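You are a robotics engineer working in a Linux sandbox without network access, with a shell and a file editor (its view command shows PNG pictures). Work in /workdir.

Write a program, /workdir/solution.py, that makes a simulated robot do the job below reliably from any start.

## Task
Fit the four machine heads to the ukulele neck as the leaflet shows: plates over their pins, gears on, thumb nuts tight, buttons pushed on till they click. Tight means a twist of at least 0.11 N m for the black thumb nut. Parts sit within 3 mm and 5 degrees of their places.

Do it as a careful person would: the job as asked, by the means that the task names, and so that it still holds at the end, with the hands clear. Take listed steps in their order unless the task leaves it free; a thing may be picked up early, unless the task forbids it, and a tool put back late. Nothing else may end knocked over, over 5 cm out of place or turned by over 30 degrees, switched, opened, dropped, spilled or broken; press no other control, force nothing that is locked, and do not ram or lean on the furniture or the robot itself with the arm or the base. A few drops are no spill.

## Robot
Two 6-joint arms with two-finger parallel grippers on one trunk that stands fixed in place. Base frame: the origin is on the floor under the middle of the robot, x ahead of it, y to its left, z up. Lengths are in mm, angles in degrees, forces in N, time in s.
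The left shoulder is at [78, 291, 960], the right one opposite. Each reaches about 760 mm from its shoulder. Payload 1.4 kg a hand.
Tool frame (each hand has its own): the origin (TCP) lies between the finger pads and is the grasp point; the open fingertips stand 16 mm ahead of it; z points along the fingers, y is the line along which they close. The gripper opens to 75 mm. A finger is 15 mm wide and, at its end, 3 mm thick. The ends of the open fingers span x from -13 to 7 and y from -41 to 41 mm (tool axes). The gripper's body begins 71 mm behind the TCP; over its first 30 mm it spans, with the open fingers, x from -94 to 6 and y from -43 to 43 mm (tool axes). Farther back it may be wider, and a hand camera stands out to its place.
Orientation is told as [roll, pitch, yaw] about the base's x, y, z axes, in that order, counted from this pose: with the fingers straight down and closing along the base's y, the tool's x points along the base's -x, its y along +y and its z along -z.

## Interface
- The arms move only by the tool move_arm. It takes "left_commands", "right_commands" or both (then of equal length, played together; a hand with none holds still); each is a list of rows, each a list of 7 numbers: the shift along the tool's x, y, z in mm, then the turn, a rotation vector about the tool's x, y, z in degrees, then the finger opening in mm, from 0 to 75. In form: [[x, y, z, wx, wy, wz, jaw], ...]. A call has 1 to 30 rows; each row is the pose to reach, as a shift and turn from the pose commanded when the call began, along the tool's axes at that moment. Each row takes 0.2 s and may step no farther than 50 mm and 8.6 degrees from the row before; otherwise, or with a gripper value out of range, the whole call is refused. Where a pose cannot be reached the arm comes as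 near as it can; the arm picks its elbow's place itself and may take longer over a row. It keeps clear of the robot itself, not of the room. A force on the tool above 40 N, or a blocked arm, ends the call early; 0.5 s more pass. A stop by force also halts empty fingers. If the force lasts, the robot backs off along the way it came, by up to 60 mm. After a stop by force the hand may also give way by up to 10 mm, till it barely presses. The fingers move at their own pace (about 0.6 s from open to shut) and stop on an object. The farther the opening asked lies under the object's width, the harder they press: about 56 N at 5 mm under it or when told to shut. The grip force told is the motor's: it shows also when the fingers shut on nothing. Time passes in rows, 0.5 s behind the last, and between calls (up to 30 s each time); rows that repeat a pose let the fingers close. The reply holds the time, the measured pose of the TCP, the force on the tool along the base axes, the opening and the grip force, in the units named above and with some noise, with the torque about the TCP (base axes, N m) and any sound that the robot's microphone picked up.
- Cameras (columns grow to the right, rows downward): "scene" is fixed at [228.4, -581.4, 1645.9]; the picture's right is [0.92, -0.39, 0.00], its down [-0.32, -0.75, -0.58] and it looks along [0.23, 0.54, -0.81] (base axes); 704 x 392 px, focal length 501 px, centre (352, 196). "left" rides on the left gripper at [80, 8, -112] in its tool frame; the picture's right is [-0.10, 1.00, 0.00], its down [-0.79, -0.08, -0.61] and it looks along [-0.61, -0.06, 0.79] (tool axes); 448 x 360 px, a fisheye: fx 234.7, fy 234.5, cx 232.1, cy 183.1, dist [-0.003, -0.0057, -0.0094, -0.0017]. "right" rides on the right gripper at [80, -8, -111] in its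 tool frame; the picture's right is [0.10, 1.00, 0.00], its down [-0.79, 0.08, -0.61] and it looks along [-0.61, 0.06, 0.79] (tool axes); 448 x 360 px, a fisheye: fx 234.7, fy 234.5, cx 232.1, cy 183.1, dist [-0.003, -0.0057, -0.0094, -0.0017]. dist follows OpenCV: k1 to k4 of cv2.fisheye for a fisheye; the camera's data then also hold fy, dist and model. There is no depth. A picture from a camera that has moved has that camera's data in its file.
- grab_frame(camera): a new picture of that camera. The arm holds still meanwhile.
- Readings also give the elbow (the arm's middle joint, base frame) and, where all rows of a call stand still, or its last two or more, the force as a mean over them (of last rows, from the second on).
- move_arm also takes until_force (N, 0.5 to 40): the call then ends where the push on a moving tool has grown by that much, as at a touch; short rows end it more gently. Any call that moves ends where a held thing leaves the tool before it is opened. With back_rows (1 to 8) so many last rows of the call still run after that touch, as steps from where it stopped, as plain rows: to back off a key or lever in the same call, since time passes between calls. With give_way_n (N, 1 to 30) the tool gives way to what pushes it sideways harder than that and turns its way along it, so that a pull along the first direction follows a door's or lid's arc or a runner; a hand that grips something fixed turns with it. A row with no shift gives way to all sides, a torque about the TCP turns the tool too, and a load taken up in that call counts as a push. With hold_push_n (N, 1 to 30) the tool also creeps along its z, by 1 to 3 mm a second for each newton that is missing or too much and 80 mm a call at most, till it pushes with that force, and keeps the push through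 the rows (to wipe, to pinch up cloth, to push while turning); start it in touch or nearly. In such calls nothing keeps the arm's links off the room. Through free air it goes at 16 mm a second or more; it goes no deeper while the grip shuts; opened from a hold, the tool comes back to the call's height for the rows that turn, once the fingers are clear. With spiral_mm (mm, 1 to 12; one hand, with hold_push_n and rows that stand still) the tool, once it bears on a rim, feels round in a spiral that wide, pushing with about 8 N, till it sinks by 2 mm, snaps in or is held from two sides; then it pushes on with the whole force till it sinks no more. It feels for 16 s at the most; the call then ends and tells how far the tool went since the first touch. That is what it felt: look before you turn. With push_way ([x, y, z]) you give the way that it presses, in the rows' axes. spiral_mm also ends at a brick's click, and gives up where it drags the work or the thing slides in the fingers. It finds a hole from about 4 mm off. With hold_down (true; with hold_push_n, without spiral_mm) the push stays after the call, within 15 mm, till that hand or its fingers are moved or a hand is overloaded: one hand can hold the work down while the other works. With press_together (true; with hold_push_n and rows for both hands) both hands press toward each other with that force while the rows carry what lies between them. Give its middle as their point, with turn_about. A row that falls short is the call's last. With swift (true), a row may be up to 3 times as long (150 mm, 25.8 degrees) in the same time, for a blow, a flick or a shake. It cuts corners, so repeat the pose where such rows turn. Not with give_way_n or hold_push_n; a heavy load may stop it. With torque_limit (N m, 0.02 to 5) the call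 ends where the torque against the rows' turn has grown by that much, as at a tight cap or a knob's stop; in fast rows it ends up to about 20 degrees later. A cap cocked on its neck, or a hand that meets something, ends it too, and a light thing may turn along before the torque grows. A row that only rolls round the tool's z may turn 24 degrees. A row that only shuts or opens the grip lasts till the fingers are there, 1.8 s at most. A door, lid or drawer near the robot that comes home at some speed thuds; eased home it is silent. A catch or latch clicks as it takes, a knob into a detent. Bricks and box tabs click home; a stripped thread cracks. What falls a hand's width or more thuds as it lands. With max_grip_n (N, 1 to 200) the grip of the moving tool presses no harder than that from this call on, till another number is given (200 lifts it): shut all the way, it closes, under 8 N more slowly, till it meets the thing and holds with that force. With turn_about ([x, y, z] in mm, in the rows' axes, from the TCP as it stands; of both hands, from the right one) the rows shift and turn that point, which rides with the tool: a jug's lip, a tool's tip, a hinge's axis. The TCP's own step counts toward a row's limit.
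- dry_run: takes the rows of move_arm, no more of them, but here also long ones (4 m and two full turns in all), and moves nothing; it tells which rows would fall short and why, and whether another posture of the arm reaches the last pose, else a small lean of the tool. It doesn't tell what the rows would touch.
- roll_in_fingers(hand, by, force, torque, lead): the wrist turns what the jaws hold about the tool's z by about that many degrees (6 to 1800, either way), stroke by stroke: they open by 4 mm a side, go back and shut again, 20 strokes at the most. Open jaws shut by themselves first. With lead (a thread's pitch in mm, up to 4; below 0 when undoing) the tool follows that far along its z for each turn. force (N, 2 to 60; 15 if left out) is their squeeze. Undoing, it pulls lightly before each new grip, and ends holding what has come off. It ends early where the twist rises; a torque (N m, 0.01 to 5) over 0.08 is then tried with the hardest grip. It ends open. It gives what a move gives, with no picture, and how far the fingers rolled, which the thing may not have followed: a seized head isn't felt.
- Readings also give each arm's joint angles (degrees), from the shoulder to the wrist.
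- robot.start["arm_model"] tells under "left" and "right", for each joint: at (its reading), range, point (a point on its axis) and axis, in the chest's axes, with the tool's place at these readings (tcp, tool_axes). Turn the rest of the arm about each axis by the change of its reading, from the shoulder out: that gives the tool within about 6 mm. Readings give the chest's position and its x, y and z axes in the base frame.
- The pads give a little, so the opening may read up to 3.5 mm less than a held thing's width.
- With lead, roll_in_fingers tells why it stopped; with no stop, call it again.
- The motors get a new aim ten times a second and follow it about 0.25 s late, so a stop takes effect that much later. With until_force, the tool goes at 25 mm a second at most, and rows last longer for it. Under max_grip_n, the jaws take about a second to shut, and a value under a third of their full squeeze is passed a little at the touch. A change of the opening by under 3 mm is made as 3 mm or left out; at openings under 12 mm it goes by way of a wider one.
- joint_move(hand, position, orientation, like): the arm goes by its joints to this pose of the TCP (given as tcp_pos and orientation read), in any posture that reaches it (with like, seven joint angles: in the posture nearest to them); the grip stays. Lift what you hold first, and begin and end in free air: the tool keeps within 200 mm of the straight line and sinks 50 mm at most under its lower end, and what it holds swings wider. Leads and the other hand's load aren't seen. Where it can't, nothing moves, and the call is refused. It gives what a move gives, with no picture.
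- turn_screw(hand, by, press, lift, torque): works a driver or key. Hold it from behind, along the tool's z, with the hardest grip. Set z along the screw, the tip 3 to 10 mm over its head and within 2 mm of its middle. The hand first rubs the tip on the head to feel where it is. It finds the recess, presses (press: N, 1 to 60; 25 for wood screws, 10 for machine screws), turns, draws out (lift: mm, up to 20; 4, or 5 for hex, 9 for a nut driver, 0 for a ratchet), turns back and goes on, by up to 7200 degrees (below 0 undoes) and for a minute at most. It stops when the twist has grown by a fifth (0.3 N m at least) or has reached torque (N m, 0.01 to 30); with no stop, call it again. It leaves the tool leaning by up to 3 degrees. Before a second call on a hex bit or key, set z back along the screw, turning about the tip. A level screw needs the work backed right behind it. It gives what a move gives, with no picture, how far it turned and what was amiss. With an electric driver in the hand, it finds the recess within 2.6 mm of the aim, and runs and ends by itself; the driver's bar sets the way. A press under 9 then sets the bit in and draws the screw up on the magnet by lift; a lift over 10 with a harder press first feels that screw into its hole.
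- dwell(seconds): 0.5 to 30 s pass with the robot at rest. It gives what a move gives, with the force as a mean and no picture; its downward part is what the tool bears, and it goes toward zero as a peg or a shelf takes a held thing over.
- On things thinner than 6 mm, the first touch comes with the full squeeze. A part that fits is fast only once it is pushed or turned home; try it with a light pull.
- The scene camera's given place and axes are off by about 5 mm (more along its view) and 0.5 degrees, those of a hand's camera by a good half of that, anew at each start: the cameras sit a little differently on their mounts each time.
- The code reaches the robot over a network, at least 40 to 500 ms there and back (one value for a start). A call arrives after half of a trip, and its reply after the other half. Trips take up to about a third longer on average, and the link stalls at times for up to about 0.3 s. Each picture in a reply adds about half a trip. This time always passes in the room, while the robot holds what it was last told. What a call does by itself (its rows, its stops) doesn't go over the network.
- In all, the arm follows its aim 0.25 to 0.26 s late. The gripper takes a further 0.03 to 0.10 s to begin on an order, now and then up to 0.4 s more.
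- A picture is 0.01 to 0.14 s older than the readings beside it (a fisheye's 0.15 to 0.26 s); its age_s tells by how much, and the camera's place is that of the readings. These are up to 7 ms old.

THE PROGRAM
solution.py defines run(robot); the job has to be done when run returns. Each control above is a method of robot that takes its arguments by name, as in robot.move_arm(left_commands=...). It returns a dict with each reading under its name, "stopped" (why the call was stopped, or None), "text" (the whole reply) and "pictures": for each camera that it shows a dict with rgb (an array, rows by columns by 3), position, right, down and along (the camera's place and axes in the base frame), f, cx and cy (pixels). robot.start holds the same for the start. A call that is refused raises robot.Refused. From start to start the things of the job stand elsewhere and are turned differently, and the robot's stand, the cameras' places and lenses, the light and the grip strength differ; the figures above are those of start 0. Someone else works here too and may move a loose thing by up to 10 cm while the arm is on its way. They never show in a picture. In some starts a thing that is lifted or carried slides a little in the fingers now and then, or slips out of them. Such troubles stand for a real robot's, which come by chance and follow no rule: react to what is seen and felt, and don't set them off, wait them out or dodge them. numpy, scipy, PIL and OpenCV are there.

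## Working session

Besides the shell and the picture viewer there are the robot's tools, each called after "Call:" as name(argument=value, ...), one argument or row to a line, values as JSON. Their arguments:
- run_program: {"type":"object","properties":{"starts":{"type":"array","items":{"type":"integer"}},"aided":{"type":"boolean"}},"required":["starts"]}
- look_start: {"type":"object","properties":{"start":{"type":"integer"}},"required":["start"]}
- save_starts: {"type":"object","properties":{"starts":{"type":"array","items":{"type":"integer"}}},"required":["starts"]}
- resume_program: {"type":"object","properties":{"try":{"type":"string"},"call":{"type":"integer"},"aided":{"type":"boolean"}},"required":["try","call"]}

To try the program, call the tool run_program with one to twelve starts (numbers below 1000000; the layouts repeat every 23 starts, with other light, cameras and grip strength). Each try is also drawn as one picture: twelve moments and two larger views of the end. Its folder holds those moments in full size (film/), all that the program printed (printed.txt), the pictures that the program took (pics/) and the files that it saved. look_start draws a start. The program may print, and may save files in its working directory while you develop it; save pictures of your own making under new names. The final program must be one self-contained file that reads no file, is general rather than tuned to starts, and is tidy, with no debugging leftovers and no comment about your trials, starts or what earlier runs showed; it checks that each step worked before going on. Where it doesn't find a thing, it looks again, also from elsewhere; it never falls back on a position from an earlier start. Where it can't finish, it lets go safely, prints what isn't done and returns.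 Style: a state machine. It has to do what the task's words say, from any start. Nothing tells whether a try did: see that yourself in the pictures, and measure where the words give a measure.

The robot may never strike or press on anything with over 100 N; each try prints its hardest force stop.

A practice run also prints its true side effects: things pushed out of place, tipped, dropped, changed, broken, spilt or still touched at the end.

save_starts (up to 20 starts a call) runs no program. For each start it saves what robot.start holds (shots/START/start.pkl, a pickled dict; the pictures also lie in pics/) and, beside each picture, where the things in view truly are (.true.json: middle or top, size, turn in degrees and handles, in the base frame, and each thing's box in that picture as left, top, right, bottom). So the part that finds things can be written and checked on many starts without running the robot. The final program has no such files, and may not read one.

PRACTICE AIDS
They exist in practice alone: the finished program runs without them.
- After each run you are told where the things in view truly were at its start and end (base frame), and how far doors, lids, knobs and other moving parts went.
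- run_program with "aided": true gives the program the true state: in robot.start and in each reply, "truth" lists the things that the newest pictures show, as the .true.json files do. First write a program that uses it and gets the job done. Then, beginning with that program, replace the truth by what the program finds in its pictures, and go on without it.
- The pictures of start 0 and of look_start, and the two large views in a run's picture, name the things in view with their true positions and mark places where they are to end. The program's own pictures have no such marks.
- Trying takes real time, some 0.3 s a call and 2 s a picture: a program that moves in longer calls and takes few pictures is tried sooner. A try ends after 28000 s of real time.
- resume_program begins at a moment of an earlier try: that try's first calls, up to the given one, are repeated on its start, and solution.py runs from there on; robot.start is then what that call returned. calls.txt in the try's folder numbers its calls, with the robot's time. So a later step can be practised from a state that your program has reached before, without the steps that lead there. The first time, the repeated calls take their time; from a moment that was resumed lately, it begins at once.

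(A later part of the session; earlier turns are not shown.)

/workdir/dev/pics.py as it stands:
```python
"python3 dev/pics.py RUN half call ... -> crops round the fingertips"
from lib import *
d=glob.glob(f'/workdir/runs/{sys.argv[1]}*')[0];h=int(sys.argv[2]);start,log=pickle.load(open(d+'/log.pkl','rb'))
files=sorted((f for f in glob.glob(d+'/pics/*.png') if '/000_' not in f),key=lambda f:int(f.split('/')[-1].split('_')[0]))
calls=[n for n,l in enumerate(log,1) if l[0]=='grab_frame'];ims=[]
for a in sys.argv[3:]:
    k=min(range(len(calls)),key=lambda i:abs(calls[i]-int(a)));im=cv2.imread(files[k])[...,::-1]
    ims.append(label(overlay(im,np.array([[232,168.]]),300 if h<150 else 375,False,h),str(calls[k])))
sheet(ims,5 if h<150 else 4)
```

```bash
cd /workdir; cat dev/src/75_survey.py; cat dev/src/87_nut.py
```

```text
# -------------------------------------------------------------------------------------- survey

def find_neck(shop):
    """Look about from high up and match the neck's shape to the mahogany that shows."""
    views = []
    for inward, turn in ((-5, 0), (30, 10), (10, -35), (25, 45)):
        for arm in shop.arms:
            way = -np.sign(arm.linkage.foot[1])
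            shop.travel(arm, lookout(arm, way * inward, 250, 50, 18, way * turn), 75)
            views.append(shop.look(arm))
            shop.measure_fingers(views[-1])
        if len(views) >= 4:
            merit, x, y, z, yaw = max(match_neck(views, z) for z in arm.linkage.foot[2] - np.arange(120, 241, 30))
            trace("neck", merit, x, y, z, yaw)  # dev
            if merit > 0.4:
                shop.bench = Thing(shop.belief, "bench", None, None, flat(0, 0, z - NECK_HEIGHT), [0, 0, 25, 0, 0, 0])
                shop.neck = Thing(shop.belief, "neck", NECK, shop.bench, flat(x, y, NECK_HEIGHT, yaw), [25, 25, 0.2, 0.05, 0.05, 5])
                return views
    raise Trouble("the neck is not to be seen")


def match_neck(views, z):
    cells = grid(np.arange(100, 900, 6), np.arange(-700, 700, 6), [z])
    total, count = np.zeros((2, len(cells)), np.float32)
    for view in views:
        colour, shown = view.colours(cells)
        weight = shown / np.linalg.norm(cells - view.camera[:3, 3], axis=1) ** 4 * 400 ** 4
        total += weight * likeness("wood", colour) * ramp(colour[:, 1], 0.25, 0.15)
        count += weight
    wood = (total / (count + 0.05)).reshape(134, 234)
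    best = []
    for yaw in range(-90, 91, 5):
        stencil = np.zeros((121, 121), np.uint8)
        for outline in (HEADSTOCK, grid((-22, 22), (-330, -100))[[0, 1, 3, 2]]):
            corners = carry(spin(2, yaw), np.c_[outline, 0 * outline[:, 0]])[:, 1::-1] / 6 + 60
            cv2.fillConvexPoly(stencil, cv2.convexHull(np.round(corners).astype(np.int32)), 1)
        rim = cv2.dilate(stencil, np.ones((11, 11), np.uint8)) - stencil
        merit = cv2.filter2D(wood, -1, (stencil / stencil.sum() - rim / rim.sum()).astype(np.float32), borderType=cv2.BORDER_CONSTANT)
        best.append((merit.max(), *cells[merit.argmax()], yaw))
    return max(best)


def find_leaflet(shop):
    """Find the plane behind the neck in which all views agree on the leaflet's print, then its edges."""
    def poses(options):
        return shop.neck.pose @ frame(np.c_[options[:, :2], np.full(len(options), -NECK_HEIGHT)]) @ spin(2, options[:, 2])

    def best(options, count):
        marks = (np.array([sample(view.detail, view.picture.project(carry(into @ pose, sheet))) for view, into in views])
                 for pose in poses(options))
        return options[np.argsort([(mark ** 2).sum() - (mark.sum(0) ** 2).sum() for mark in marks])[:count]]

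    views = [(view, inverse(view.camera)) for view in shop.survey]
    sheet = carry(spin(1, 30), grid([0], span(220, 6), np.arange(70, 290, 6)))
    coarse = best(grid(np.arange(25, 200, 6), [-110], span(22, 2)), 5)
    middle = poses(best(np.vstack([option + grid(span(4, 1.4), [0], span(1.2, 0.6)) for option in coarse]), 1))[0]
    twists = np.outer(span(180, 3), np.eye(6)[1])
    merit = sum(shop.tracker(view, LEAFLET, shop.leaflet).sparse_scores(into @ middle, twists) for view, into in views)
    local = inverse(shop.bench.pose) @ middle @ twisted(twists[np.argmax(merit)])
    shop.leaflet = Thing(shop.belief, "leaflet", LEAFLET, shop.bench, local, [2, 3, 0, 0, 0, 0.5])
    trace("leaflet", twist_of(shop.leaflet.seen_from(shop.neck)), merit.max())  # dev


def viewpoints(shop, arm, target, distances, lowest):
    """Postures, clear of everything, from which the camera has the target well in view."""
    options = grid(distances, span(105, 15), np.arange(-20, 41, 10))
    gaze = unit(np.array([0, -0.28, 1.0]))
    points = carry(arm.model.mount, options[:, :1] * gaze)
    poses = hand_pose(target, bearing(target - arm.linkage.foot) + options[:, 1], options[:, 2], points)
    q = arm.model.joints_for(poses)
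    tips = carry(poses, TIP)
    fit = (arm.linkage.spare(q) > 6) & (tips[:, 2] > shop.bench.pose[2, 3] + lowest)
    fit[fit] = shop.clearance(arm, q[fit], 75) > 25
    return poses[fit], options[fit]


def orbit(shop, arm, distances, lowest, count):
    """Take views of the headstock from postures that differ as much as they can, until so many have shown it."""
    taken, views = [], []
    for _ in range(count + 2):
        poses, options = viewpoints(shop, arm, shop.neck.pose[:3, 3], distances, lowest)
        if sum(view.anchored for view in views) == count or not len(poses):
            break
        marks = options / (60, 60, 18)
        if taken:
            merit = np.linalg.norm(marks[:, None] - taken, axis=2).min(1) - 0.5 * marks[:, 0] - 0.3 * np.abs(marks[:, 1])
        else:
            merit = -np.abs(marks[:, 1]) - 0.5 * marks[:, 0]
        taken.append(marks[merit.argmax()])
        shop.travel(arm, poses[merit.argmax()], 75)
        views.append(shop.look(arm))
    return views


def cover(shop, arm, cells, wanted, count, height=190):
    """Take the views that show most of the cells; wanted tells how many more views each needs."""
    options = grid(span(75, 15), np.arange(200, 601, 50), (-15, 0, 15, 30), span(120, 30))
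    poses = lookout(arm, options[:, 0], options[:, 1], shop.bench.pose[2, 3] + height - arm.linkage.foot[2], options[:, 2], options[:, 3])
    q = arm.model.joints_for(poses)
    local = carry(inverse(shop.neck.pose) @ poses, (0, 0, 0))
    fit = (arm.linkage.spare(q) > 6) & (np.abs(local[:, 1]) < 330) & (local[:, 0] < 90)
    fit[fit] = shop.clearance(arm, q[fit], 75) > 30
    poses, sample_view = poses[fit], next(view for view in shop.survey if view.model is arm.model)
    worth = []
    for camera in poses @ arm.model.mount:
        shown = sample(sample_view.open_pixels, sample_view.picture.project(carry(inverse(camera), cells))) > 0.5
        shown[shown] = unscreened(shop, camera[:3, 3], cells[shown], margin=3)
        worth.append(shown * ramp(np.linalg.norm(cells - camera[:3, 3], axis=1), 560, 380))
    worth, views = np.array(worth), []
    for _ in range(count * (len(poses) > 0)):
        gains = worth @ np.maximum(wanted, 0) ** 2
        best = gains.argmax()
        if gains[best] < 0.02 * len(cells):
            break
        wanted -= worth[best]
        shop.travel(arm, poses[best], 75)
        views.append(shop.look(arm))
        worth[np.linalg.norm((poses @ arm.model.mount - poses[best] @ arm.model.mount)[:, :3, 3], axis=1) < 60] = 0
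    return views


def bench_cells(shop):
    """Points all over the part of the bench that the arms can get at, and thicker where the headstock hides it."""
    cells, close = (carry(shop.neck.pose, grid(span(x, 22 / density), span(y, 30 / density), [4 - NECK_HEIGHT]))
                    for x, y, density in ((320, 440, 1), (60, 110, 3)))
    cells = np.vstack([cells, close[shop.beside_neck(close) < 14]])
    reach = np.min([np.linalg.norm(cells[:, :2] - arm.linkage.foot[:2], axis=1) for arm in shop.arms], axis=0)
    return cells[(reach < 760) & (shop.distances(cells) > 0) & (shop.beside_neck(cells) > 4)]


def survey(shop):
    shop.neck = shop.leaflet = None
    for arm in shop.arms:
        arm.model.forget()
    lookouts = find_neck(shop)
    shop.survey = []
    arms = shop.nearest_first(shop.neck.pose[:3, 3])
    for arm in arms:
        shop.park(shop.other(arm))
        shop.survey += orbit(shop, arm, (260, 320, 400, 500), 190, 3)
        if not any(view.anchored and view.model is arm.model for view in shop.survey):
            raise Trouble(f"the {arm.side} camera does not make out the headstock")
    shop.survey += lookouts
    find_leaflet(shop)
    cells = bench_cells(shop)
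    wanted = np.full(len(cells), 3.0)
    for arm in arms[::-1]:
        shop.park(shop.other(arm))
        shop.survey += orbit(shop, arm, (180, 220), 95, 2)
        shop.survey += cover(shop, arm, cells, wanted, 5)
    find_leaflet(shop)
    shop.heights = Heights(shop)


# ---------------------------------------------------------------------------- turning the nuts

class NutTurner:
    """Turns a thumb nut with the fingers, stroke by stroke, sweeping just over the worm."""

    STEP, OPENING, PITCH = 12, 27, 1.0
    LIGHT_GRIP = 24  # slips on the nut before it can harm the thread
    SEATED_TWIST, TIGHT_TWIST = 0.11, 0.25  # as read, with the wrist's friction in them

    def __init__(self, shop, nut, plate, seat):
        self.shop, self.nut, self.plate, self.seat = shop, nut, plate, seat
        self.turned = self.pauses = 0
        self.arm, self.tilt, self.arc = self.best_arc()
        note("ARC", self.arm.side, self.tilt, self.arc[[0, -1]])  # dev

    @property
    def height(self):
        """How high over its home the nut is."""
        return self.nut.seen_from(self.shop.neck)[2, 3] - KINDS["nut"].home[2]

    @property
    def skew(self):
        """How far from its place the plate would carry its button."""
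        return np.linalg.norm(button_home(self.shop, self.plate)[:3, 3] - carry(self.seat, KINDS["button"].home))

    def hands(self, headings, tilt, rise=0):
        level = 14 + 0.6 * np.clip(self.height, 0, 5) + rise
        return grip_pose(carry(self.shop.neck.pose @ self.seat, (0, 0, level)), headings, tilt)

    def best_arc(self):
        """The arm, the tilt and the headings, clockwise, for long strokes with an upright hand."""
        headings = np.arange(204, -205, -self.STEP)
        hands = self.hands(headings, TILTS[:, None])
        arcs = []
        for arm in self.shop.arms:
            good = awkwardness(self.shop, arm, [hands, raised(hands, 25)], self.OPENING, self.nut) < 8
            for tilt, row in zip(TILTS, good):
                for first, last in np.flatnonzero(np.diff(np.r_[0, row, 0])).reshape(-1, 2):
                    trim = max(last - first - 15, 0) // 2
                    arc = headings[first + trim:last - trim]
                    if len(arc) > 3:
                        arcs.append((np.log(len(arc) - 2) - (tilt / 30) ** 2, arm, tilt, arc))
        if not arcs:
            raise Trouble("no hand can turn the nut")
        return max(arcs, key=lambda arc: arc[0])[1:]

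    def postures(self, headings, rise=0, press=0):
        q = self.arm.model.joints_for(self.hands(headings, self.tilt, rise))
        return q + np.array([self.arm.strain(row, TIP, press * DOWN) for row in q])

    def arrive(self):
        """See the nut from both ends of the arc, which also teaches the arm's errors along it."""
        self.shop.park(self.shop.other(self.arm))
        for heading in self.arc[[-1, 0]]:
            self.shop.travel(self.arm, self.hands(heading, self.tilt, 24), self.OPENING)
            self.sight()

    def sight(self):
        """Measure the nut, and the plate, which has some play on its pin until the nut holds it."""
        view = self.shop.look(self.arm)
        self.shop.measure(view, self.nut, 0.55)
        self.plate.put(self.shop.neck, self.seat, ON_PIN)
        self.shop.measure(view, self.plate)
        note("HEIGHT", self.height, self.turned, "skew", self.skew, offset(self.shop, self.plate, self.seat))  # dev

    def straddle(self):
        """Have the open fingers either side of the nut, at the arc's beginning."""
        goal = self.hands(self.arc[0], self.tilt)
        for _ in range(3):
            off = carry(self.arm.pose, TIP) - carry(goal, TIP)
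            note("straddle", off)  # dev
            if np.linalg.norm(off[:2]) < 2.5 and abs(off[2]) < 1.8:
                return
            self.arm.glide(goal)

    def stroke(self, grip):
        """Turn through the arc and come back open. Returns the twist at its end."""
        self.straddle()
        arm = self.arm
        rows = [arm.aimed_joints] * 5 + list(self.postures(self.arc[1:], press=1.5))
        slipped = arm.send(rows, 0, max_grip_n=grip, swift=True)
        twist, gap = arm.torque[2], arm.gap
        note("STROKE", "gap", gap, slipped, arm.force, arm.torque, arm.model.lag[5], arm.reply.get("heard"))  # dev
        self.go_back()
        if not slipped and abs(gap - KINDS["nut"].width) > 4:
            raise Missing("the thumb nut is not between the fingers")
        return np.inf if slipped else twist

    def reckon(self, angle):
        """The nut has turned by about this angle and gone down its thread with it."""
        self.nut.local = raised(self.nut.local, -self.PITCH * angle / 360)
        self.shop.belief.loosen(self.nut, [0, 0, 0.6, 0, 0, 0])

    def go_back(self):
        arm = self.arm
        now = np.linalg.norm(self.postures(self.arc) - arm.model.q, axis=1).argmin()
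        back = self.postures(np.linspace(self.arc[now], self.arc[0], now * 3 // 4 + 2), rise=4)
        rows = [arm.model.q] * 3 + list(back) + arm.rocked(self.postures(self.arc[:1]), count=7)
        arm.play(rows, self.OPENING, max_grip_n=200, swift=True)

    def back_off(self):
        """Undo a nut that has caught askew by about a turn."""
        for strokes in (360 // abs(self.arc[0] - self.arc[-1]) + 1, 0):
            self.arc = self.arc[::-1]
            self.go_back()
            for _ in range(strokes):
                self.stroke(200)

    def run_down(self):
        """Turn until the nut bears on the gear. False if the plate has to be set straight before that."""
        sweep, early = self.arc[0] - self.arc[-1], 0
        while self.turned < 4500:
            if self.height < 2.2 and self.skew > 2 and self.pauses < 2:
                self.pauses += 1
                return False
            stiff = self.stroke(self.LIGHT_GRIP) > self.SEATED_TWIST
            self.turned += sweep
            self.reckon(0 if stiff else sweep)
            if stiff or self.turned // sweep % 2 == 0:
                self.sight()
            if self.height < (1.5 if stiff or self.turned > 3200 else -1.2):
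                return True
            early = early + 1 if stiff and self.height > 3 else 0
            if early == 3:
                self.back_off()
        raise Trouble("the thumb nut does not run down")

    def tighten(self):
        """Turn with the full grip by a few degrees at a time until the twist is felt twice running."""
        self.straddle()
        arm, felt = self.arm, 0
        arm.set_jaw(20, 0, 0, 0)
        for q in self.postures(np.arange(self.arc[0], self.arc[-1], -3), press=1):
            if felt == 2 or arm.send([q]) or abs(arm.gap - KINDS["nut"].width) > 4.5:
                break
            felt = felt + 1 if arm.torque[2] > self.TIGHT_TWIST else 0
            note("TIGHTEN", arm.torque, arm.gap, arm.model.lag[5], arm.reply.get("heard"))  # dev
        if felt < 2:
            self.go_back()
        else:
            let_go(self.shop, arm, None, self.OPENING)
        return felt == 2


def plan_straightening(shop, seat):
    """The arm and its pose with the fingers round the place where a plate's shaft should be."""
    pose = shop.neck.pose @ seat
    hands = grip_pose(carry(pose, (SHAFT_END + 6.5, SHAFT_Y, SHAFT_Z - 4)), yaw_of(pose) + np.array([[0], [180]]), TILTS)
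    costs = np.array([awkwardness(shop, arm, [hands, raised(hands, HOVER)], KINDS["plate"].opening) for arm in shop.arms])
    side, turn, tilt = np.unravel_index((costs + np.abs(TILTS - 8) / 12).argmin(), costs.shape)
    return shop.arms[side] if np.isfinite(costs.min()) else None, hands[turn, tilt]


def straighten(shop, arm, hand):
    """Pinch a shaft, which turns its plate square."""
    local, opening = inverse(shop.neck.pose) @ hand, KINDS["plate"].opening
    shop.park(shop.other(arm))
    shop.travel(arm, raised(hand, 25), opening)
    for _ in range(2):
        shop.look(arm)
        arm.glide(shop.neck.pose @ local)
    note("straighten off", twist_of(inverse(shop.neck.pose @ local) @ arm.pose))  # dev
    arm.set_jaw(8, 0, 0, 0)
    note("shaft gap", arm.gap)  # dev
    let_go(shop, arm, None, opening)
```

```bash
cd /workdir; cat dev/src/88_button.py; cat dev/ed.py dev/build.py dev/x_guard.py dev/n.sh; cat dev/mock.py | head -150
```

```text
# ------------------------------------------------------------------------ pushing the buttons on

class ButtonPusher:
    """Finds the shaft with the held button's socket and pushes the button home."""

    MOUTH = -9.3  # how far from its home the button meets the shaft's end
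    PUSHES = (13, 18, 24)

    def __init__(self, shop, arm, plate):
        self.shop, self.arm, self.plate, self.button = shop, arm, plate, arm.held

    @property
    def home(self):
        return button_home(self.shop, self.plate)

    @property
    def off(self):
        return offset(self.shop, self.button, self.home)

    @property
    def socket(self):
        return carry(self.button.seen_from(self.arm.model), (13.5, 0, 4.5))

    def along(self, force):
        return force * (self.shop.neck.pose @ self.home)[:3, 0]

    def hand(self, depth):
        return hand_for(self.arm, self.shop.neck.pose @ self.home @ flat(depth, 0))

    def go(self, depth, force=0):
        self.arm.glide(self.hand(depth), self.socket, self.along(force))
        note("BUTTON", depth, force, self.off, self.arm.force)  # dev
        return self.off

    def sight(self):
        self.shop.measure(check_hold(self.shop, self.arm), self.plate)
        note("SHAFT", twist_of(self.plate.seen_from(self.shop.neck)), self.off)  # dev

    def slant(self, attempt):
        """The way to tip the button, which changes from try to try, and as much lean as the arm allows."""
        axes = (self.shop.neck.pose @ self.home)[:3, :3]
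        corners = np.roll(grid([0], (0.6, -0.6), (0.8, -0.8)), -attempt, axis=0) @ axes.T
        for lean, tipping in itertools.product((7, 4, 0), corners):
            hands = np.array([leaned(self.hand(self.MOUTH + depth), self.socket, axes[:, 0], tipping, lean) for depth in (-4, 8)])
            if self.arm.linkage.spare(self.arm.model.joints_for(hands)).min() > 1.5:
                return tipping, lean
        raise Trouble("the shaft is beyond the arm's reach")

    def offer(self, attempt):
        """Set the socket askew on a corner of the shaft's end and coax it on."""
        arm, ahead = self.arm, self.along(1)
        tipping, lean = self.slant(attempt)

        def beside(depth):
            return frame(-1.4 * tipping) @ self.hand(depth)

        arm.glide(leaned(beside(self.MOUTH - 4), self.socket, ahead, tipping, lean), self.socket)
        for depth in self.MOUTH + np.array([4, 8]):
            arm.glide(leaned(beside(depth), self.socket, ahead, tipping, lean), self.socket)
            lag = ahead @ (carry(beside(depth), self.socket) - carry(arm.pose, self.socket))
            note("askew", lean, depth, lag, arm.force)  # dev
            if lag > 2:
                break
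        arm.coax(beside(depth - lag + 1.5), self.socket, 1.2 * ahead, 1.2 * tipping, lean, False)
        note("OFFER", attempt, self.off, arm.force)  # dev
        return self.off[0] > self.MOUTH + 2.5 and np.abs(self.off[1:3]).max() < 4 and self.is_captive()

    def is_captive(self):
        """Whether the shaft keeps the button from following the hand sideways."""
        hand, axes, places = self.arm.pose, (self.shop.neck.pose @ self.home)[:3, :3], []
        for way in (1, -1):
            self.arm.glide(frame(axes @ (1, 5 * way, 3 * way)) @ hand, self.socket)
            places.append(self.off[1:3])
        note("captive", places[0] - places[1])  # dev
        return np.linalg.norm(places[0] - places[1]) < 5

    def withdraw(self):
        """Back straight off the shaft, or away from beside it."""
        arm = self.arm
        arm.glide(frame(self.along(self.MOUTH - 6 - self.off[0])) @ arm.pose, self.socket)

    def enter(self):
        for attempt in range(8):
            self.sight()
            if self.offer(attempt):
                return
            self.withdraw()
        raise Trouble("the button's socket does not find the shaft")

    def push(self):
        """Push in ever harder pulses until it clicks; without a click, try it with a light pull."""
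        arm = self.arm
        self.go(-2, 2)
        for force in self.PUSHES:
            q = arm.model.joints_for(self.hand(self.off[0]))
            strain = arm.strain(q, self.socket, self.along(force))
            rising = np.linspace(0, 1, int(np.abs(strain).max() / 5) + 3)
            rows = list(q + np.outer(np.r_[rising, 1, 1, 1, rising[:0:-1], 2 / force], strain))
            arm.send(arm.between(rows[:1]) + rows[1:])
            note("PUSH", force, self.off, arm.reply.get("heard"), arm.reply["stopped"])  # dev
            if any(sound in str(arm.reply.get("heard")) for sound in ("snap", "click")):
                return
        depth = self.off[0]
        if self.go(depth - 3, -2.5)[0] < depth - 3:
            raise Trouble("the button has not clicked")


def button_home(shop, plate):
    seat = plate.seen_from(shop.neck)
    return flat(*seat[:2, 3], 0, yaw_of(seat)) @ frame(KINDS["button"].home)
def sub(p,*pairs):
    import glob
    p=glob.glob('/workdir/dev/src/'+p+'*')[0];s=open(p).read()
    for a,b in zip(pairs[::2],pairs[1::2]):
        assert s.count(a)==1,(p,a,s.count(a));s=s.replace(a,b)
    open(p,'w').write(s)
def cut(p,a,b,new):
    import glob
    p=glob.glob('/workdir/dev/src/'+p+'*')[0];s=open(p).read()
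    assert s.count(a)==1,(p,a,s.count(a));i=s.index(a);j=s.index(b,i+1) if b else len(s)
    open(p,'w').write(s[:i]+new+s[j:])
import sys,glob,re
def source(extra=(),dev=True,upto='99'):
    s=''.join(open(f).read() for f in sorted(glob.glob('/workdir/dev/src/*.py')) if f.split('/')[-1][:2]<=upto)
    if not dev: return ''.join(l for l in s.splitlines(True) if not l.rstrip().endswith('# dev'))
    return s+''.join('\n\n'+open(f).read() for f in extra)
if __name__=='__main__':
    a=sys.argv[1:]
    open('/workdir/solution.py','w').write(source(dev=False) if a==['final'] else source(a+['/workdir/dev/hook.py']))
_after=Job.after_trouble;_choose=Job.choose
def _guard(self):
    t=_LOG[-1][2].get('t',0)
    return getattr(self,'n',0)>8 or t>4200
def after_trouble(self,state):
    self.n=getattr(self,'n',0)+1
    return self.report if _guard(self) else _after(self,state)
def choose(self):
    return self.finish if _guard(self) else _choose(self)
Job.after_trouble=after_trouble;Job.choose=choose
#!/bin/bash
# n.sh RUN from to [exclude-pattern]
awk -v a=$2 -v b=$3 '{n=substr($1,2)+0; if(n>=a&&n<=b) print}' /workdir/runs/$1/notes.txt | grep -vE "${4:-zzzz}" | sed -E 's/ t=[0-9]+\]/]/; s/ +/ /g' | cut -c1-150
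"state machine on a kinematic fake robot with stubbed vision: catches slips of the pen and planning dead ends"
import lib,sys,random
from lib import *
L=int(sys.argv[1]);P=float(sys.argv[2]) if len(sys.argv)>2 else 0;verbose=len(sys.argv)>3
rnd=random.Random(L)
shop=load_shop(L)
if L==0:
    for k,xy in (('gear',(593,-110)),('nut',(597,26))):
        p=Thing(shop.belief,k,SHAPES[k],shop.bench,flat(*xy),np.zeros(6));p.trust=.8;shop.parts.append(p)
real=[p for k in KINDS for p in sorted(shop.loose([k]),key=lambda p:-p.trust)[:4]]
class Fake:
    class Refused(Exception): pass
    def __init__(s): s.start=shop.robot.start;s.r={k:v for k,v in s.start.items() if k!='pictures'};s.r['stopped']=None;s.rows=0;s.pose={a:read_pose(s.start,a) for a in SIDES};s.strokes=0
    def move_arm(s,**k):
        side='left' if 'left_commands' in k else 'right';rows=np.array(k[side+'_commands']);s.rows+=len(rows)+4
        s.pose[side]=p=s.pose[side]@twisted(rows[-1,:6]);r=dict(s.r)
        r[side+'_tcp_pos']=p[:3,3];r[side+'_orientation']=Rotation.from_matrix((p@spin(1,-180))[:3,:3]).as_euler('xyz',degrees=True)
        r[side+'_finger_gap']=max(rows[-1,6],KINDS[job.part.kind].width-1.5) if job.part is not None and STATE not in('slide_out','make_room') else rows[-1,6]
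        r[side+'_wrist_torque']=[0,0,.3 if STATE=='tighten' or job.turner and job.turner.turned>2200 else 0];r['heard']='snap';r[side+'_force']=[0,0,2.];r['stopped']='force' if rnd.random()<P/25 else None
        if r['stopped'] and rnd.random()<.3: r[side+'_finger_gap']=0
        s.r=r;return r
robot=Fake();shop.robot=robot
for a in shop.arms: a.robot=robot
job=Job.__new__(Job);lib.Shop=lambda r:shop;Job.__init__(job,robot)
STATE=''
def note(*a):
    global STATE
    if a[0]=='STATE': STATE=a[1]
    if a[0]=='PLAN': print(f'{a[1]}{a[2]}',a[3][:2].round().astype(int),f'{a[4][0]}{a[6]:.0f}{"" if a[7] else "via"}:{a[8]:.0f}/{a[9]:.0f}',end=' | ' if not verbose else '\n',flush=True)
    elif a[0] in('SLIDE','LEAFLET','PUSH AT'): print(a[0],*[np.round(x) if x is not None else x for x in a[1:]],end=' | ')
    elif a[0]=='shaft gap': print('S',end=' ')
    elif verbose and a[0]=='STATE': print(' >',a[1])
lib.note=note
class V: anchored=True
lib.survey=lambda s:None;lib.take_stock=lambda *a:[]
type(shop).look=lambda s,arm:V()
type(shop).measure=lambda s,*a,**k:rnd.random()>P
type(shop).shows=lambda s,*a:True
type(shop).note_touch=lambda *a:None
lib.confirm=lambda s,v,p,d=1:rnd.random()>P
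def look_round(s,kinds,c,reach,enough):
    found=[p for p in s.loose(kinds,.5)];enough(found);return found
lib.look_round=look_round
def sight(s):
    s.nut.local=s.seat@frame((0,0,10+max(6-s.turned/360,0)));s.plate.put(shop.neck,s.seat@spin(2,3*(s.pauses==0)),ON_PIN)
NutTurner.sight=sight
lib.Heights=lambda s:s.heights
ButtonPusher.is_captive=(lambda f:lambda s:f(s) or True)(ButtonPusher.is_captive)
Arm.strain=lambda s,*a:np.zeros(6)
t=time.time();print('LAYOUT',L);job.run();print(f'sim {robot.rows*.2:.0f} cpu {time.time()-t:.0f}')
```

```bash
cd /workdir; ls runs | tail -12; for r in runs/028_* runs/029_*; do echo == $r; grep -E "poke|slid|SLIDE" $r/notes.txt | sed -E 's/ t=[0-9]+\]/]/; s/ +/ /g' | cut -c1-130 | head -40; done; cat dev/nuthist.py
```

```text
027_start0
027_start13
027_start2
027_start6
028_start25
028_start29
028_start30
028_start33
029_start23
029_start31
029_start37
029_start41
== runs/028_start25
[934] SLIDE 11.66 [ 50. -86.6 0. ]
[934] STATE slide_out
[939] poke [-0.95 0.53 8.67] [-0.3 -0.1 2.8]
[940] slid [ 30.96 -59.09 -0. ] [ 35. -60.62 0. ] [-0.2 1.3 4.5]
[945] poke [-2.22 0.34 8.28] [0. 0.1 1.9]
[946] slid [ 17.61 -31.02 -0. ] [ 21.73 -31.93 0. ] [-1.4 0.5 2.5]
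[996] SLIDE 8.57 [25. 43.3 0. ]
[996] STATE slide_out
[1001] poke [ 1.12 -0.56 9.32] [ 0.3 -0.3 3. ]
[1002] slid [26.47 39.56 0. ] [25. 43.3 0. ] [ 0.3 -1.5 1.7]
== runs/028_start29
[787] SLIDE 10.39 [ 48.3 -12.94 0. ]
[787] STATE slide_out
[791] poke [-0.37 0.99 8.36] [-0.1 -0.9 4.1]
[792] slid [ 48.39 -11.24 -0. ] [ 48.3 -12.94 0. ] [-1.2 -0.7 1.7]
== runs/028_start30
[81] SLIDE 12.63 [-25. 43.3 0. ]
[81] STATE slide_out
[85] poke [-2.01 -2.77 6.69] [-1.6 -1.4 1.6]
[86] slid [-26.15 42.48 -0. ] [-25. 43.3 0. ] [-1.9 -3.2 3.4]
[884] SLIDE inf None
[884] SLIDE inf None
[884] SLIDE inf None
[903] SLIDE inf None
== runs/028_start33
[54] SLIDE 13.43 [-43.3 -25. 0. ]
[54] STATE slide_out
[66] SLIDE 14.3 [-43.3 -25. 0. ]
[66] STATE slide_out
[72] poke [1.66 2.71 8.68] [-0.4 0.7 3.4]
[73] slid [-31.94 -13.67 -0. ] [-21.65 -12.5 0. ] [ 1.6 -1.8 -0.3]
[78] poke [-3.17 5.83 -0.78] [-0.4 -0.4 2.5]
[79] slid [-23.3 -2.59 -0. ] [-23.01 -9.78 0. ] [2.9 0. 1.6]
[84] poke [-0.21 3.41 4.24] [-0.3 0.4 1.5]
[85] slid [-15.06 -14.06 -0. ] [-11.44 -21.89 0. ] [-0.6 1.8 1.7]
[90] poke [-1.99 5.53 8.14] [-1.1 0.7 1.8]
[91] slid [ -3.59 -26.93 -0. ] [ -0.78 -24.99 0. ] [-0.9 2.2 2.7]
== runs/029_start23
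[107] SLIDE 21.09 [ 25. -43.3 0. ]
[107] STATE slide_out
[115] SLIDE 21.24 [ 25. -43.3 0. ]
[115] STATE slide_out
[119] poke [-5.78 -4.27 -1.13] [-0.4 -0.3 0.4]
[120] slid [ 13.35 -39.4 -0. ] [ 25. -43.3 0. ] [-6. 0.2 2.9]
[125] poke [-7.25 -2.81 -1. ] [-0.2 1.4 2.3]
[126] slid [ 1.06 -7.42 -0. ] [11.65 -3.9 0. ] [-5.9 0.4 2.1]
[131] poke [-6.64 -3.31 -1.3 ] [-1.1 0.3 1.7]
[132] slid [-0.88 -2.06 -0. ] [10.59 3.52 0. ] [-4.9 -0.6 0.6]
[351] SLIDE 17.68 [ 18.12 -67.61 0. ]
[351] STATE slide_out
[361] SLIDE 18.44 [ 18.12 -67.61 0. ]
[361] STATE slide_out
[366] poke [-0.92 -2.65 4.94] [3.2 1.7 3.5]
[367] slid [ 18.88 -72.13 -0. ] [ 18.12 -67.61 0. ] [1.8 0.3 1.3]
== runs/029_start31
[77] SLIDE 12.36 [-35.36 35.36 0. ]
[77] STATE slide_out
[82] poke [-0.46 5.62 2.12] [-0.3 0.3 4.9]
[83] slid [-36.8 35.32 -0. ] [-35.36 35.36 0. ] [ 2. -1.4 1.7]
[86] SLIDE 18.6 [67.61 18.12 0. ]
[86] STATE slide_out
[576] SLIDE 7.51 [-10.72 8.68 5.89]
[576] STATE slide_out
[590] SLIDE 7.51 [-14.95 -1.12 0.49]
[590] STATE slide_out
[595] poke [-5.96 -6.43 6.41] [-0.2 -0.3 -0.1]
[596] slid [-23.35 -9.68 -0. ] [-14.95 -1.12 0. ] [ 3.2 -0.2 0.6]
[601] poke [-1.02 -4.6 7.65] [-0.3 -0.6 -0.6]
[602] slid [-6.39 14.86 -0. ] [-0.41 16.17 0. ] [-1.2 -0.3 -0.3]
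[635] SLIDE 7.5 [-14.92 -0.02 1.55]
[635] STATE slide_out
[644] SLIDE 8.03 [ -0.05 -15. -0.24]
[644] STATE slide_out
[649] poke [-1.37 0.29 16.81] [ 0.4 -0.4 2.7]
[650] slid [ -5.15 -24.85 -0. ] [ -0.05 -15. -0. ] [0.2 1.2 0.2]
[669] SLIDE 21.51 [160. 0. 0.]
[669] STATE slide_out
[672] SLIDE inf None
[681] SLIDE inf None
[681] SLIDE inf None
== runs/029_start37
[121] SLIDE 14.87 [-91.92 -91.92 0. ]
[121] STATE slide_out
[126] poke [ 2.79 5.37 -0.46] [-0.2 0.3 0.3]
[127] slid [-48.33 -50.65 -0. ] [-49.5 -49.5 0. ] [-0.2 0.5 2.2]
[132] poke [ 3.66 5.75 -0.06] [-1. -0.5 1.8]
[133] slid [-41.5 -46.39 -0. ] [-43.73 -44.87 -0. ] [0.6 0.3 0.7]
[172] SLIDE 10.16 [60.62 35. 0. ]
[172] STATE slide_out
[178] poke [0.45 6.56 2.06] [-0.5 0. 3.3]
[179] slid [62.97 33.76 -0. ] [60.62 35. 0. ] [-2.5 -0.8 1.5]
[294] SLIDE 11.17 [50. 0. 0.]
[294] STATE slide_out
[299] poke [2.13 0.32 6.47] [-0.8 0.5 2.2]
[300] slid [53.69 1.64 -0. ] [50. 0. 0.] [-1.8 0.1 1.7]
[859] SLIDE 8.57 [21.21 21.21 0. ]
[859] STATE slide_out
[868] SLIDE 14.72 [ 0. 130. 0.]
[868] STATE slide_out
[872] poke [0.35 0.61 7.75] [0.4 0.2 3.2]
[873] slid [-0.14 72.12 -0. ] [ 0. 70. 0.] [-0.9 -0.9 3. ]
[878] poke [1.81 0.97 7.94] [0. 1.2 2.9]
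[879] slid [-0.63 64.17 -0. ] [-2.06 63.23 0. ] [ 1.6 -1.3 3.7]
== runs/029_start41
"python3 dev/nuthist.py RUN from to name-part -> true places of things near the headstock by call"
from lib import *
d=glob.glob(f'/workdir/runs/{sys.argv[1]}*')[0];a,b=int(sys.argv[2]),int(sys.argv[3]);start,log=pickle.load(open(d+'/log.pkl','rb'));last=None
for n,l in enumerate(log,1):
    if a<=n<=b and l[2].get('truth'):
        T=[(t['centre'],t['size'],t['yaw']) for t in l[2]['truth'] if sys.argv[4] in t['name'] and (t['centre'][2]>760 or len(sys.argv)>5)]
        if T!=last: print(n,*[f"{np.round(c).astype(int).tolist()}{np.round(s).astype(int).tolist()}{y:.0f}".replace(' ','') for c,s,y in T])
        last=T
```

```bash
cd /workdir; bash dev/n.sh 029_start23 100 140 "zzzz" | head -70; python3 dev/nuthist.py 029_start23 100 145 gear 1
```

```text
[100] gap 25.8 54.8
[102] see neck ok sup 0.56 n 112 sur 1.1 [ 0.49 0.2 0.83 0.06 -0.11 -0.03]
[102] see button ok sup 1.00 n 52 sur 3.5 [ 0.27 0.11 1.16 -0.09 1.93 0.52]
[102] STATE restage
[104] see neck ok sup 0.64 n 152 sur 2.8 [ 0.38 3.98 -0.74 0.32 0.52 0.22]
[104] see button ok sup 0.88 n 51 sur 2.7 [ 0.65 0.15 0.84 -0.13 1.16 -1.02]
[105] set down at 1.09 [0.1 0.3 5. ]
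[107] STATE choose
[107] STATE approach
[107] PLAN gear aside [ 592.74 -109.69 742.55] left 0.0 -30.0 True inf inf [515.88 49.66 790.5 ] 75.81
[107] SLIDE 21.09 [ 25. -43.3 0. ]
[107] STATE slide_out
[109] see neck NO sup 0.21 n 193 sur 1.8 [ 0.48 2.52 -0.17 0.05 0.07 -0.06]
[109] STATE find_again
[111] see neck ok sup 0.95 n 131 sur 1.0 [-1.2 0.94 -0.03 0.03 0.22 0.06]
[113] see neck ok sup 0.92 n 108 sur 1.2 [ 0.83 -0.25 -0.87 -0.08 -0.08 -0.1 ]
[115] see neck NO sup 1.00 n 11 sur 0.8 [-0.73 -0.79 -0.76 -0.1 0.11 0.01]
[115] FOUND ('gear', 0.67, 592.0, -110.0)
[115] STATE choose
[115] STATE approach
[115] PLAN gear aside [ 592.33 -110.48 742.46] left 0.0 -30.0 True inf inf [515.87 49.68 790.41] 75.82
[115] SLIDE 21.24 [ 25. -43.3 0. ]
[115] STATE slide_out
[117] see neck NO sup 0.28 n 191 sur 1.5 [ 0.09 1.95 -0.16 0.07 0.12 -0.11]
[119] poke [-5.78 -4.27 -1.13] [-0.4 -0.3 0.4]
[120] slid [ 13.35 -39.4 -0. ] [ 25. -43.3 0. ] [-6. 0.2 2.9]
[123] see neck NO sup 0.24 n 121 sur 1.1 [-0.05 1.56 0.68 0.05 0.1 0. ]
[125] poke [-7.25 -2.81 -1. ] [-0.2 1.4 2.3]
[126] slid [ 1.06 -7.42 -0. ] [11.65 -3.9 0. ] [-5.9 0.4 2.1]
[129] see neck NO sup 0.17 n 102 sur 0.9 [ 0.53 0.91 0.9 0.05 -0.02 -0.02]
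[131] poke [-6.64 -3.31 -1.3 ] [-1.1 0.3 1.7]
[132] slid [-0.88 -2.06 -0. ] [10.59 3.52 0. ] [-4.9 -0.6 0.6]
[135] see neck NO sup 0.22 n 109 sur 1.0 [ 0.66 0.33 1.42 0.16 -0.06 -0.05]
[135] STATE choose
[135] STATE approach
[135] PLAN gear aside [ 605.86 -159.36 742.46] right 0.0 25.0 False 29.05 16.07 [405. 84. 738.46] 0.0
[137] see neck NO sup 0.41 n 34 sur 0.8 [-0.86 1.04 0.06 0.04 0.05 0.09]
[137] STATE pick
[139] see neck NO sup 0.03 n 31 sur 2.6 [-3.29 1.16 -3.13 -0.15 0.47 0.21]
[140] touch -0.58
100 [596,-118,744][24,23,8]20 [430,139,744][24,23,8]40 [319,33,744][24,23,8]-169 [682,237,744][24,23,8]16
116 [607,-50,744][24,23,8]11 [430,139,744][24,23,8]40 [319,33,744][24,23,8]-169 [682,237,744][24,23,8]16
```

```bash
cd /workdir; bash dev/n.sh 028_start33 52 100 "zzzz" | head -70; python3 dev/nuthist.py 028_start33 50 110 nut 1
```

```text
[52] see neck ok sup 0.86 n 64 sur 0.5 [ 0.48 0.82 -0.27 0.01 -0.01 0.12]
[54] see neck NO sup 0.81 n 36 sur 1.0 [-2.54 -0.71 -0.46 -0.09 0.24 -0.14]
[54] leaflet [ 72.62 -59.03 -49.8 -0. 0. 2. ] 323.53204
[54] SURVEYED ('nut', 1.0, 585.0, 202.0) ('nut', 1.0, 310.0, 212.0) ('button', 1.0, 458.0, 197.0) ('button', 1.0, 325.0, 8.0) ('button', 1.0, 324.0, -
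[54] STATE make_room
[54] STATE choose
[54] STATE approach
[54] PLAN nut aside [462.58 -85.1 740.03] left 0.0 -30.0 True inf inf [479.68 45.31 794.83] 75.26
[54] SLIDE 13.43 [-43.3 -25. 0. ]
[54] STATE slide_out
[57] see neck ok sup 0.75 n 78 sur 2.0 [-1.45 -0.3 2.25 -0.14 -0.4 0.1 ]
[57] STATE find_again
[60] see neck ok sup 0.95 n 116 sur 0.7 [-0.95 -0.19 -0.52 0.01 0.18 -0.03]
[63] see neck ok sup 0.98 n 108 sur 1.3 [ 0.73 1.43 -0.07 -0.08 0.2 -0.3 ]
[66] see neck ok sup 0.93 n 177 sur 1.4 [-1.6 -0.52 0.29 0.06 0.14 -0.08]
[66] FOUND ('nut', 0.97, 463.0, -84.0)
[66] STATE choose
[66] STATE approach
[66] PLAN nut aside [462.88 -83.87 742.75] left 0.0 -30.0 True inf inf [479.22 46.47 797.55] 75.23
[66] SLIDE 14.3 [-43.3 -25. 0. ]
[66] STATE slide_out
[70] see neck ok sup 0.73 n 79 sur 1.1 [-0.64 -0.66 0.56 -0.16 -0.11 0.05]
[72] poke [1.66 2.71 8.68] [-0.4 0.7 3.4]
[73] slid [-31.94 -13.67 -0. ] [-21.65 -12.5 0. ] [ 1.6 -1.8 -0.3]
[76] see neck ok sup 0.72 n 55 sur 2.6 [ 1.46 -1.1 -0.39 -0.11 -0.04 -0.27]
[76] see nut ok sup 0.67 n 43 sur 3.2 [20.87 2.23 -0.11 -0.01 -0.06 0.25]
[78] poke [-3.17 5.83 -0.78] [-0.4 -0.4 2.5]
[79] slid [-23.3 -2.59 -0. ] [-23.01 -9.78 0. ] [2.9 0. 1.6]
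[82] see neck ok sup 0.80 n 48 sur 1.3 [-0.05 -0.51 -0.84 0.04 0.11 -0.19]
[82] see nut ok sup 0.64 n 44 sur 2.6 [ 7.63 15.97 -0.04 0.01 -0.01 0.35]
[84] poke [-0.21 3.41 4.24] [-0.3 0.4 1.5]
[85] slid [-15.06 -14.06 -0. ] [-11.44 -21.89 0. ] [-0.6 1.8 1.7]
[88] see neck NO sup 0.90 n 39 sur 0.5 [ 0.17 -0.25 -0.19 -0.02 0.02 -0.06]
[88] see nut ok sup 0.67 n 45 sur 3.7 [ 5.67 23.84 0.07 0.04 0.01 0.42]
[90] poke [-1.99 5.53 8.14] [-1.1 0.7 1.8]
[91] slid [ -3.59 -26.93 -0. ] [ -0.78 -24.99 0. ] [-0.9 2.2 2.7]
[94] see neck ok sup 0.98 n 44 sur 1.5 [ 1.08 -0.27 -0.26 -0.1 -0.05 -0.02]
[94] see nut NO sup 0.00 n 33 sur 0.0 [ 0. 0. 0. -0. 0. 0.]
[94] TROUBLE the thumb nut has not come along
[94] STATE recover
[94] STATE find_again
[97] see neck ok sup 0.94 n 161 sur 0.7 [-0.53 -0.1 -0.01 0. 0.09 -0.12]
[100] see neck ok sup 0.94 n 97 sur 1.0 [-0.59 -0.77 -1.06 -0.09 0.17 0.09]
50 [455,-86,745][18,18,10]-65 [579,199,745][18,18,10]-13 [304,209,745][18,18,10]130 [399,154,745][18,18,10]-34
72 [455,-86,745][18,18,10]-64 [579,199,745][18,18,10]-13 [304,209,745][18,18,10]130 [399,154,745][18,18,10]-34
73 [445,-98,748][18,18,10]-43 [579,199,745][18,18,10]-13 [304,209,745][18,18,10]130 [399,154,745][18,18,10]-34
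78 [432,-85,748][18,18,10]-42 [579,199,745][18,18,10]-13 [304,209,745][18,18,10]130 [399,154,745][18,18,10]-34
79 [429,-84,748][18,18,10]-52 [579,199,745][18,18,10]-13 [304,209,745][18,18,10]130 [399,154,745][18,18,10]-34
83 [428,-83,749][18,18,10]-52 [579,199,745][18,18,10]-13 [304,209,745][18,18,10]130 [399,154,745][18,18,10]-34
84 [421,-74,748][18,18,10]-50 [579,199,745][18,18,10]-13 [304,209,745][18,18,10]130 [399,154,745][18,18,10]-34
85 [421,-74,748][18,18,10]-51 [579,199,745][18,18,10]-13 [304,209,745][18,18,10]130 [399,154,745][18,18,10]-34
89 [431,-66,745][18,18,10]-74 [579,199,745][18,18,10]-13 [304,209,745][18,18,10]130 [399,154,745][18,18,10]-34
```

```bash
cd /workdir; for L in $(seq 0 22); do python3 - <<E
import re
s=open('out/mock/$L.txt').read()
items=s.split(' | ')
out=[]
for a,b in zip(items,items[1:]):
    if b.startswith('SLIDE'): out.append(a.split('\n')[-1]+' -> '+b)
if out: print('L$L', *out, sep='\n   ')
E
done
```

```text
L0
   gearaside [ 593 -110] l-30:inf/inf -> SLIDE 22.0 [ 18. -68.   0.]
   nutaside [597  26] l-30:inf/inf -> SLIDE inf None
   nutaside [597  26] l-30:inf/inf -> SLIDE inf None
L2
   button2 [302 -53] l-30:inf/inf -> SLIDE 9.0 [25. 43.  0.]
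   button3 [ 243 -137] l-30:inf/inf -> SLIDE 12.0 [ 50. -87.   0.]
L5
   nutaside [609 -59] l-30:inf/inf -> SLIDE 20.0 [  -0. -130.    0.]
   S nut3 [551 244] l-30:inf/inf -> SLIDE 11.0 [-13. -48.   0.]
L7
   buttonaside [437  49] l-30:inf/inf -> SLIDE 11.0 [-25.  43.   0.]
L8
   plate0 [ 365 -428] l-30:inf/inf -> SLIDE 12.0 [-61.  35.   0.]
   plate3 [ 301 -285] l-30:inf/inf -> SLIDE 11.0 [ 0. 50.  0.]
   button3 [256 -70] l-30:inf/inf -> SLIDE 12.0 [  65. -113.    0.]
L9
   plate0 [467 -51] l-30:inf/inf -> SLIDE 13.0 [-48.  13.   0.]
   gear3 [747 177] l-30:inf/inf -> SLIDE 25.0 [-49. -49.   0.]
L10
   nutaside [463 -85] l-30:inf/inf -> SLIDE 13.0 [-43. -25.   0.]
L12
   nutaside [539 -72] l-30:inf/inf -> SLIDE 19.0 [ -0. -50.   0.]
L14
   plate0 [ 103 -536] l-30:inf/inf -> SLIDE 9.0 [-48.  13.   0.]
   plate2 [ 170 -435] l-30:inf/inf -> SLIDE 16.0 [-113.  -65.    0.]
   plate3 [ 214 -359] l-30:inf/inf -> SLIDE 10.0 [50.  0.  0.]
   gear3 [ 191 -295] l-30:inf/inf -> SLIDE 11.0 [ 68. -18.   0.]
   button3 [ 275 -258] l-30:inf/inf -> SLIDE 8.0 [26. 15.  0.]
L15
   gearaside [583  37] l-30:inf/inf -> SLIDE 14.0 [ 0. 30.  0.]
L20
   gearaside [595  36] l-30:inf/inf -> SLIDE 13.0 [ 0. 50.  0.]
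   gear3 [744  86] l-30:inf/inf -> SLIDE 20.0 [-61.  35.   0.]
   S nut3 [763 132] l-30:inf/inf -> SLIDE 19.0 [-70.   0.   0.]
L21
   gearaside [ 588 -121] l-30:inf/inf -> SLIDE 22.0 [ 25. -43.   0.]
```

```bash
cd /workdir; python3 dev/pics.py 028_start33 90 70 76 82 88 94; ls out | head -30
```

```text
008_start19.pkl
009_start16.pkl
a.png
a.txt
b.txt
c1.txt
c2.txt
c3.txt
cases
d31.txt
d41.txt
dump_029_start31_591.pkl
dump_029_start41_473.pkl
h0.png
h1.png
h10.png
h11.png
h12.png
h13.png
h14.png
h15.png
h16.png
h17.png
h18.png
h19.png
h2.png
h20.png
h21.png
h22.png
h3.png
```

```bash
cd /workdir; cat dev/pics.py | tail -8; ls -t out | head -3
```

```text
from lib import *
d=glob.glob(f'/workdir/runs/{sys.argv[1]}*')[0];h=int(sys.argv[2]);start,log=pickle.load(open(d+'/log.pkl','rb'))
files=sorted((f for f in glob.glob(d+'/pics/*.png') if '/000_' not in f),key=lambda f:int(f.split('/')[-1].split('_')[0]))
calls=[n for n,l in enumerate(log,1) if l[0]=='grab_frame'];ims=[]
for a in sys.argv[3:]:
    k=min(range(len(calls)),key=lambda i:abs(calls[i]-int(a)));im=cv2.imread(files[k])[...,::-1]
    ims.append(label(overlay(im,np.array([[232,168.]]),300 if h<150 else 375,False,h),str(calls[k])))
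sheet(ims,5 if h<150 else 4)
m.png
d31.txt
dump_029_start31_591.pkl
```

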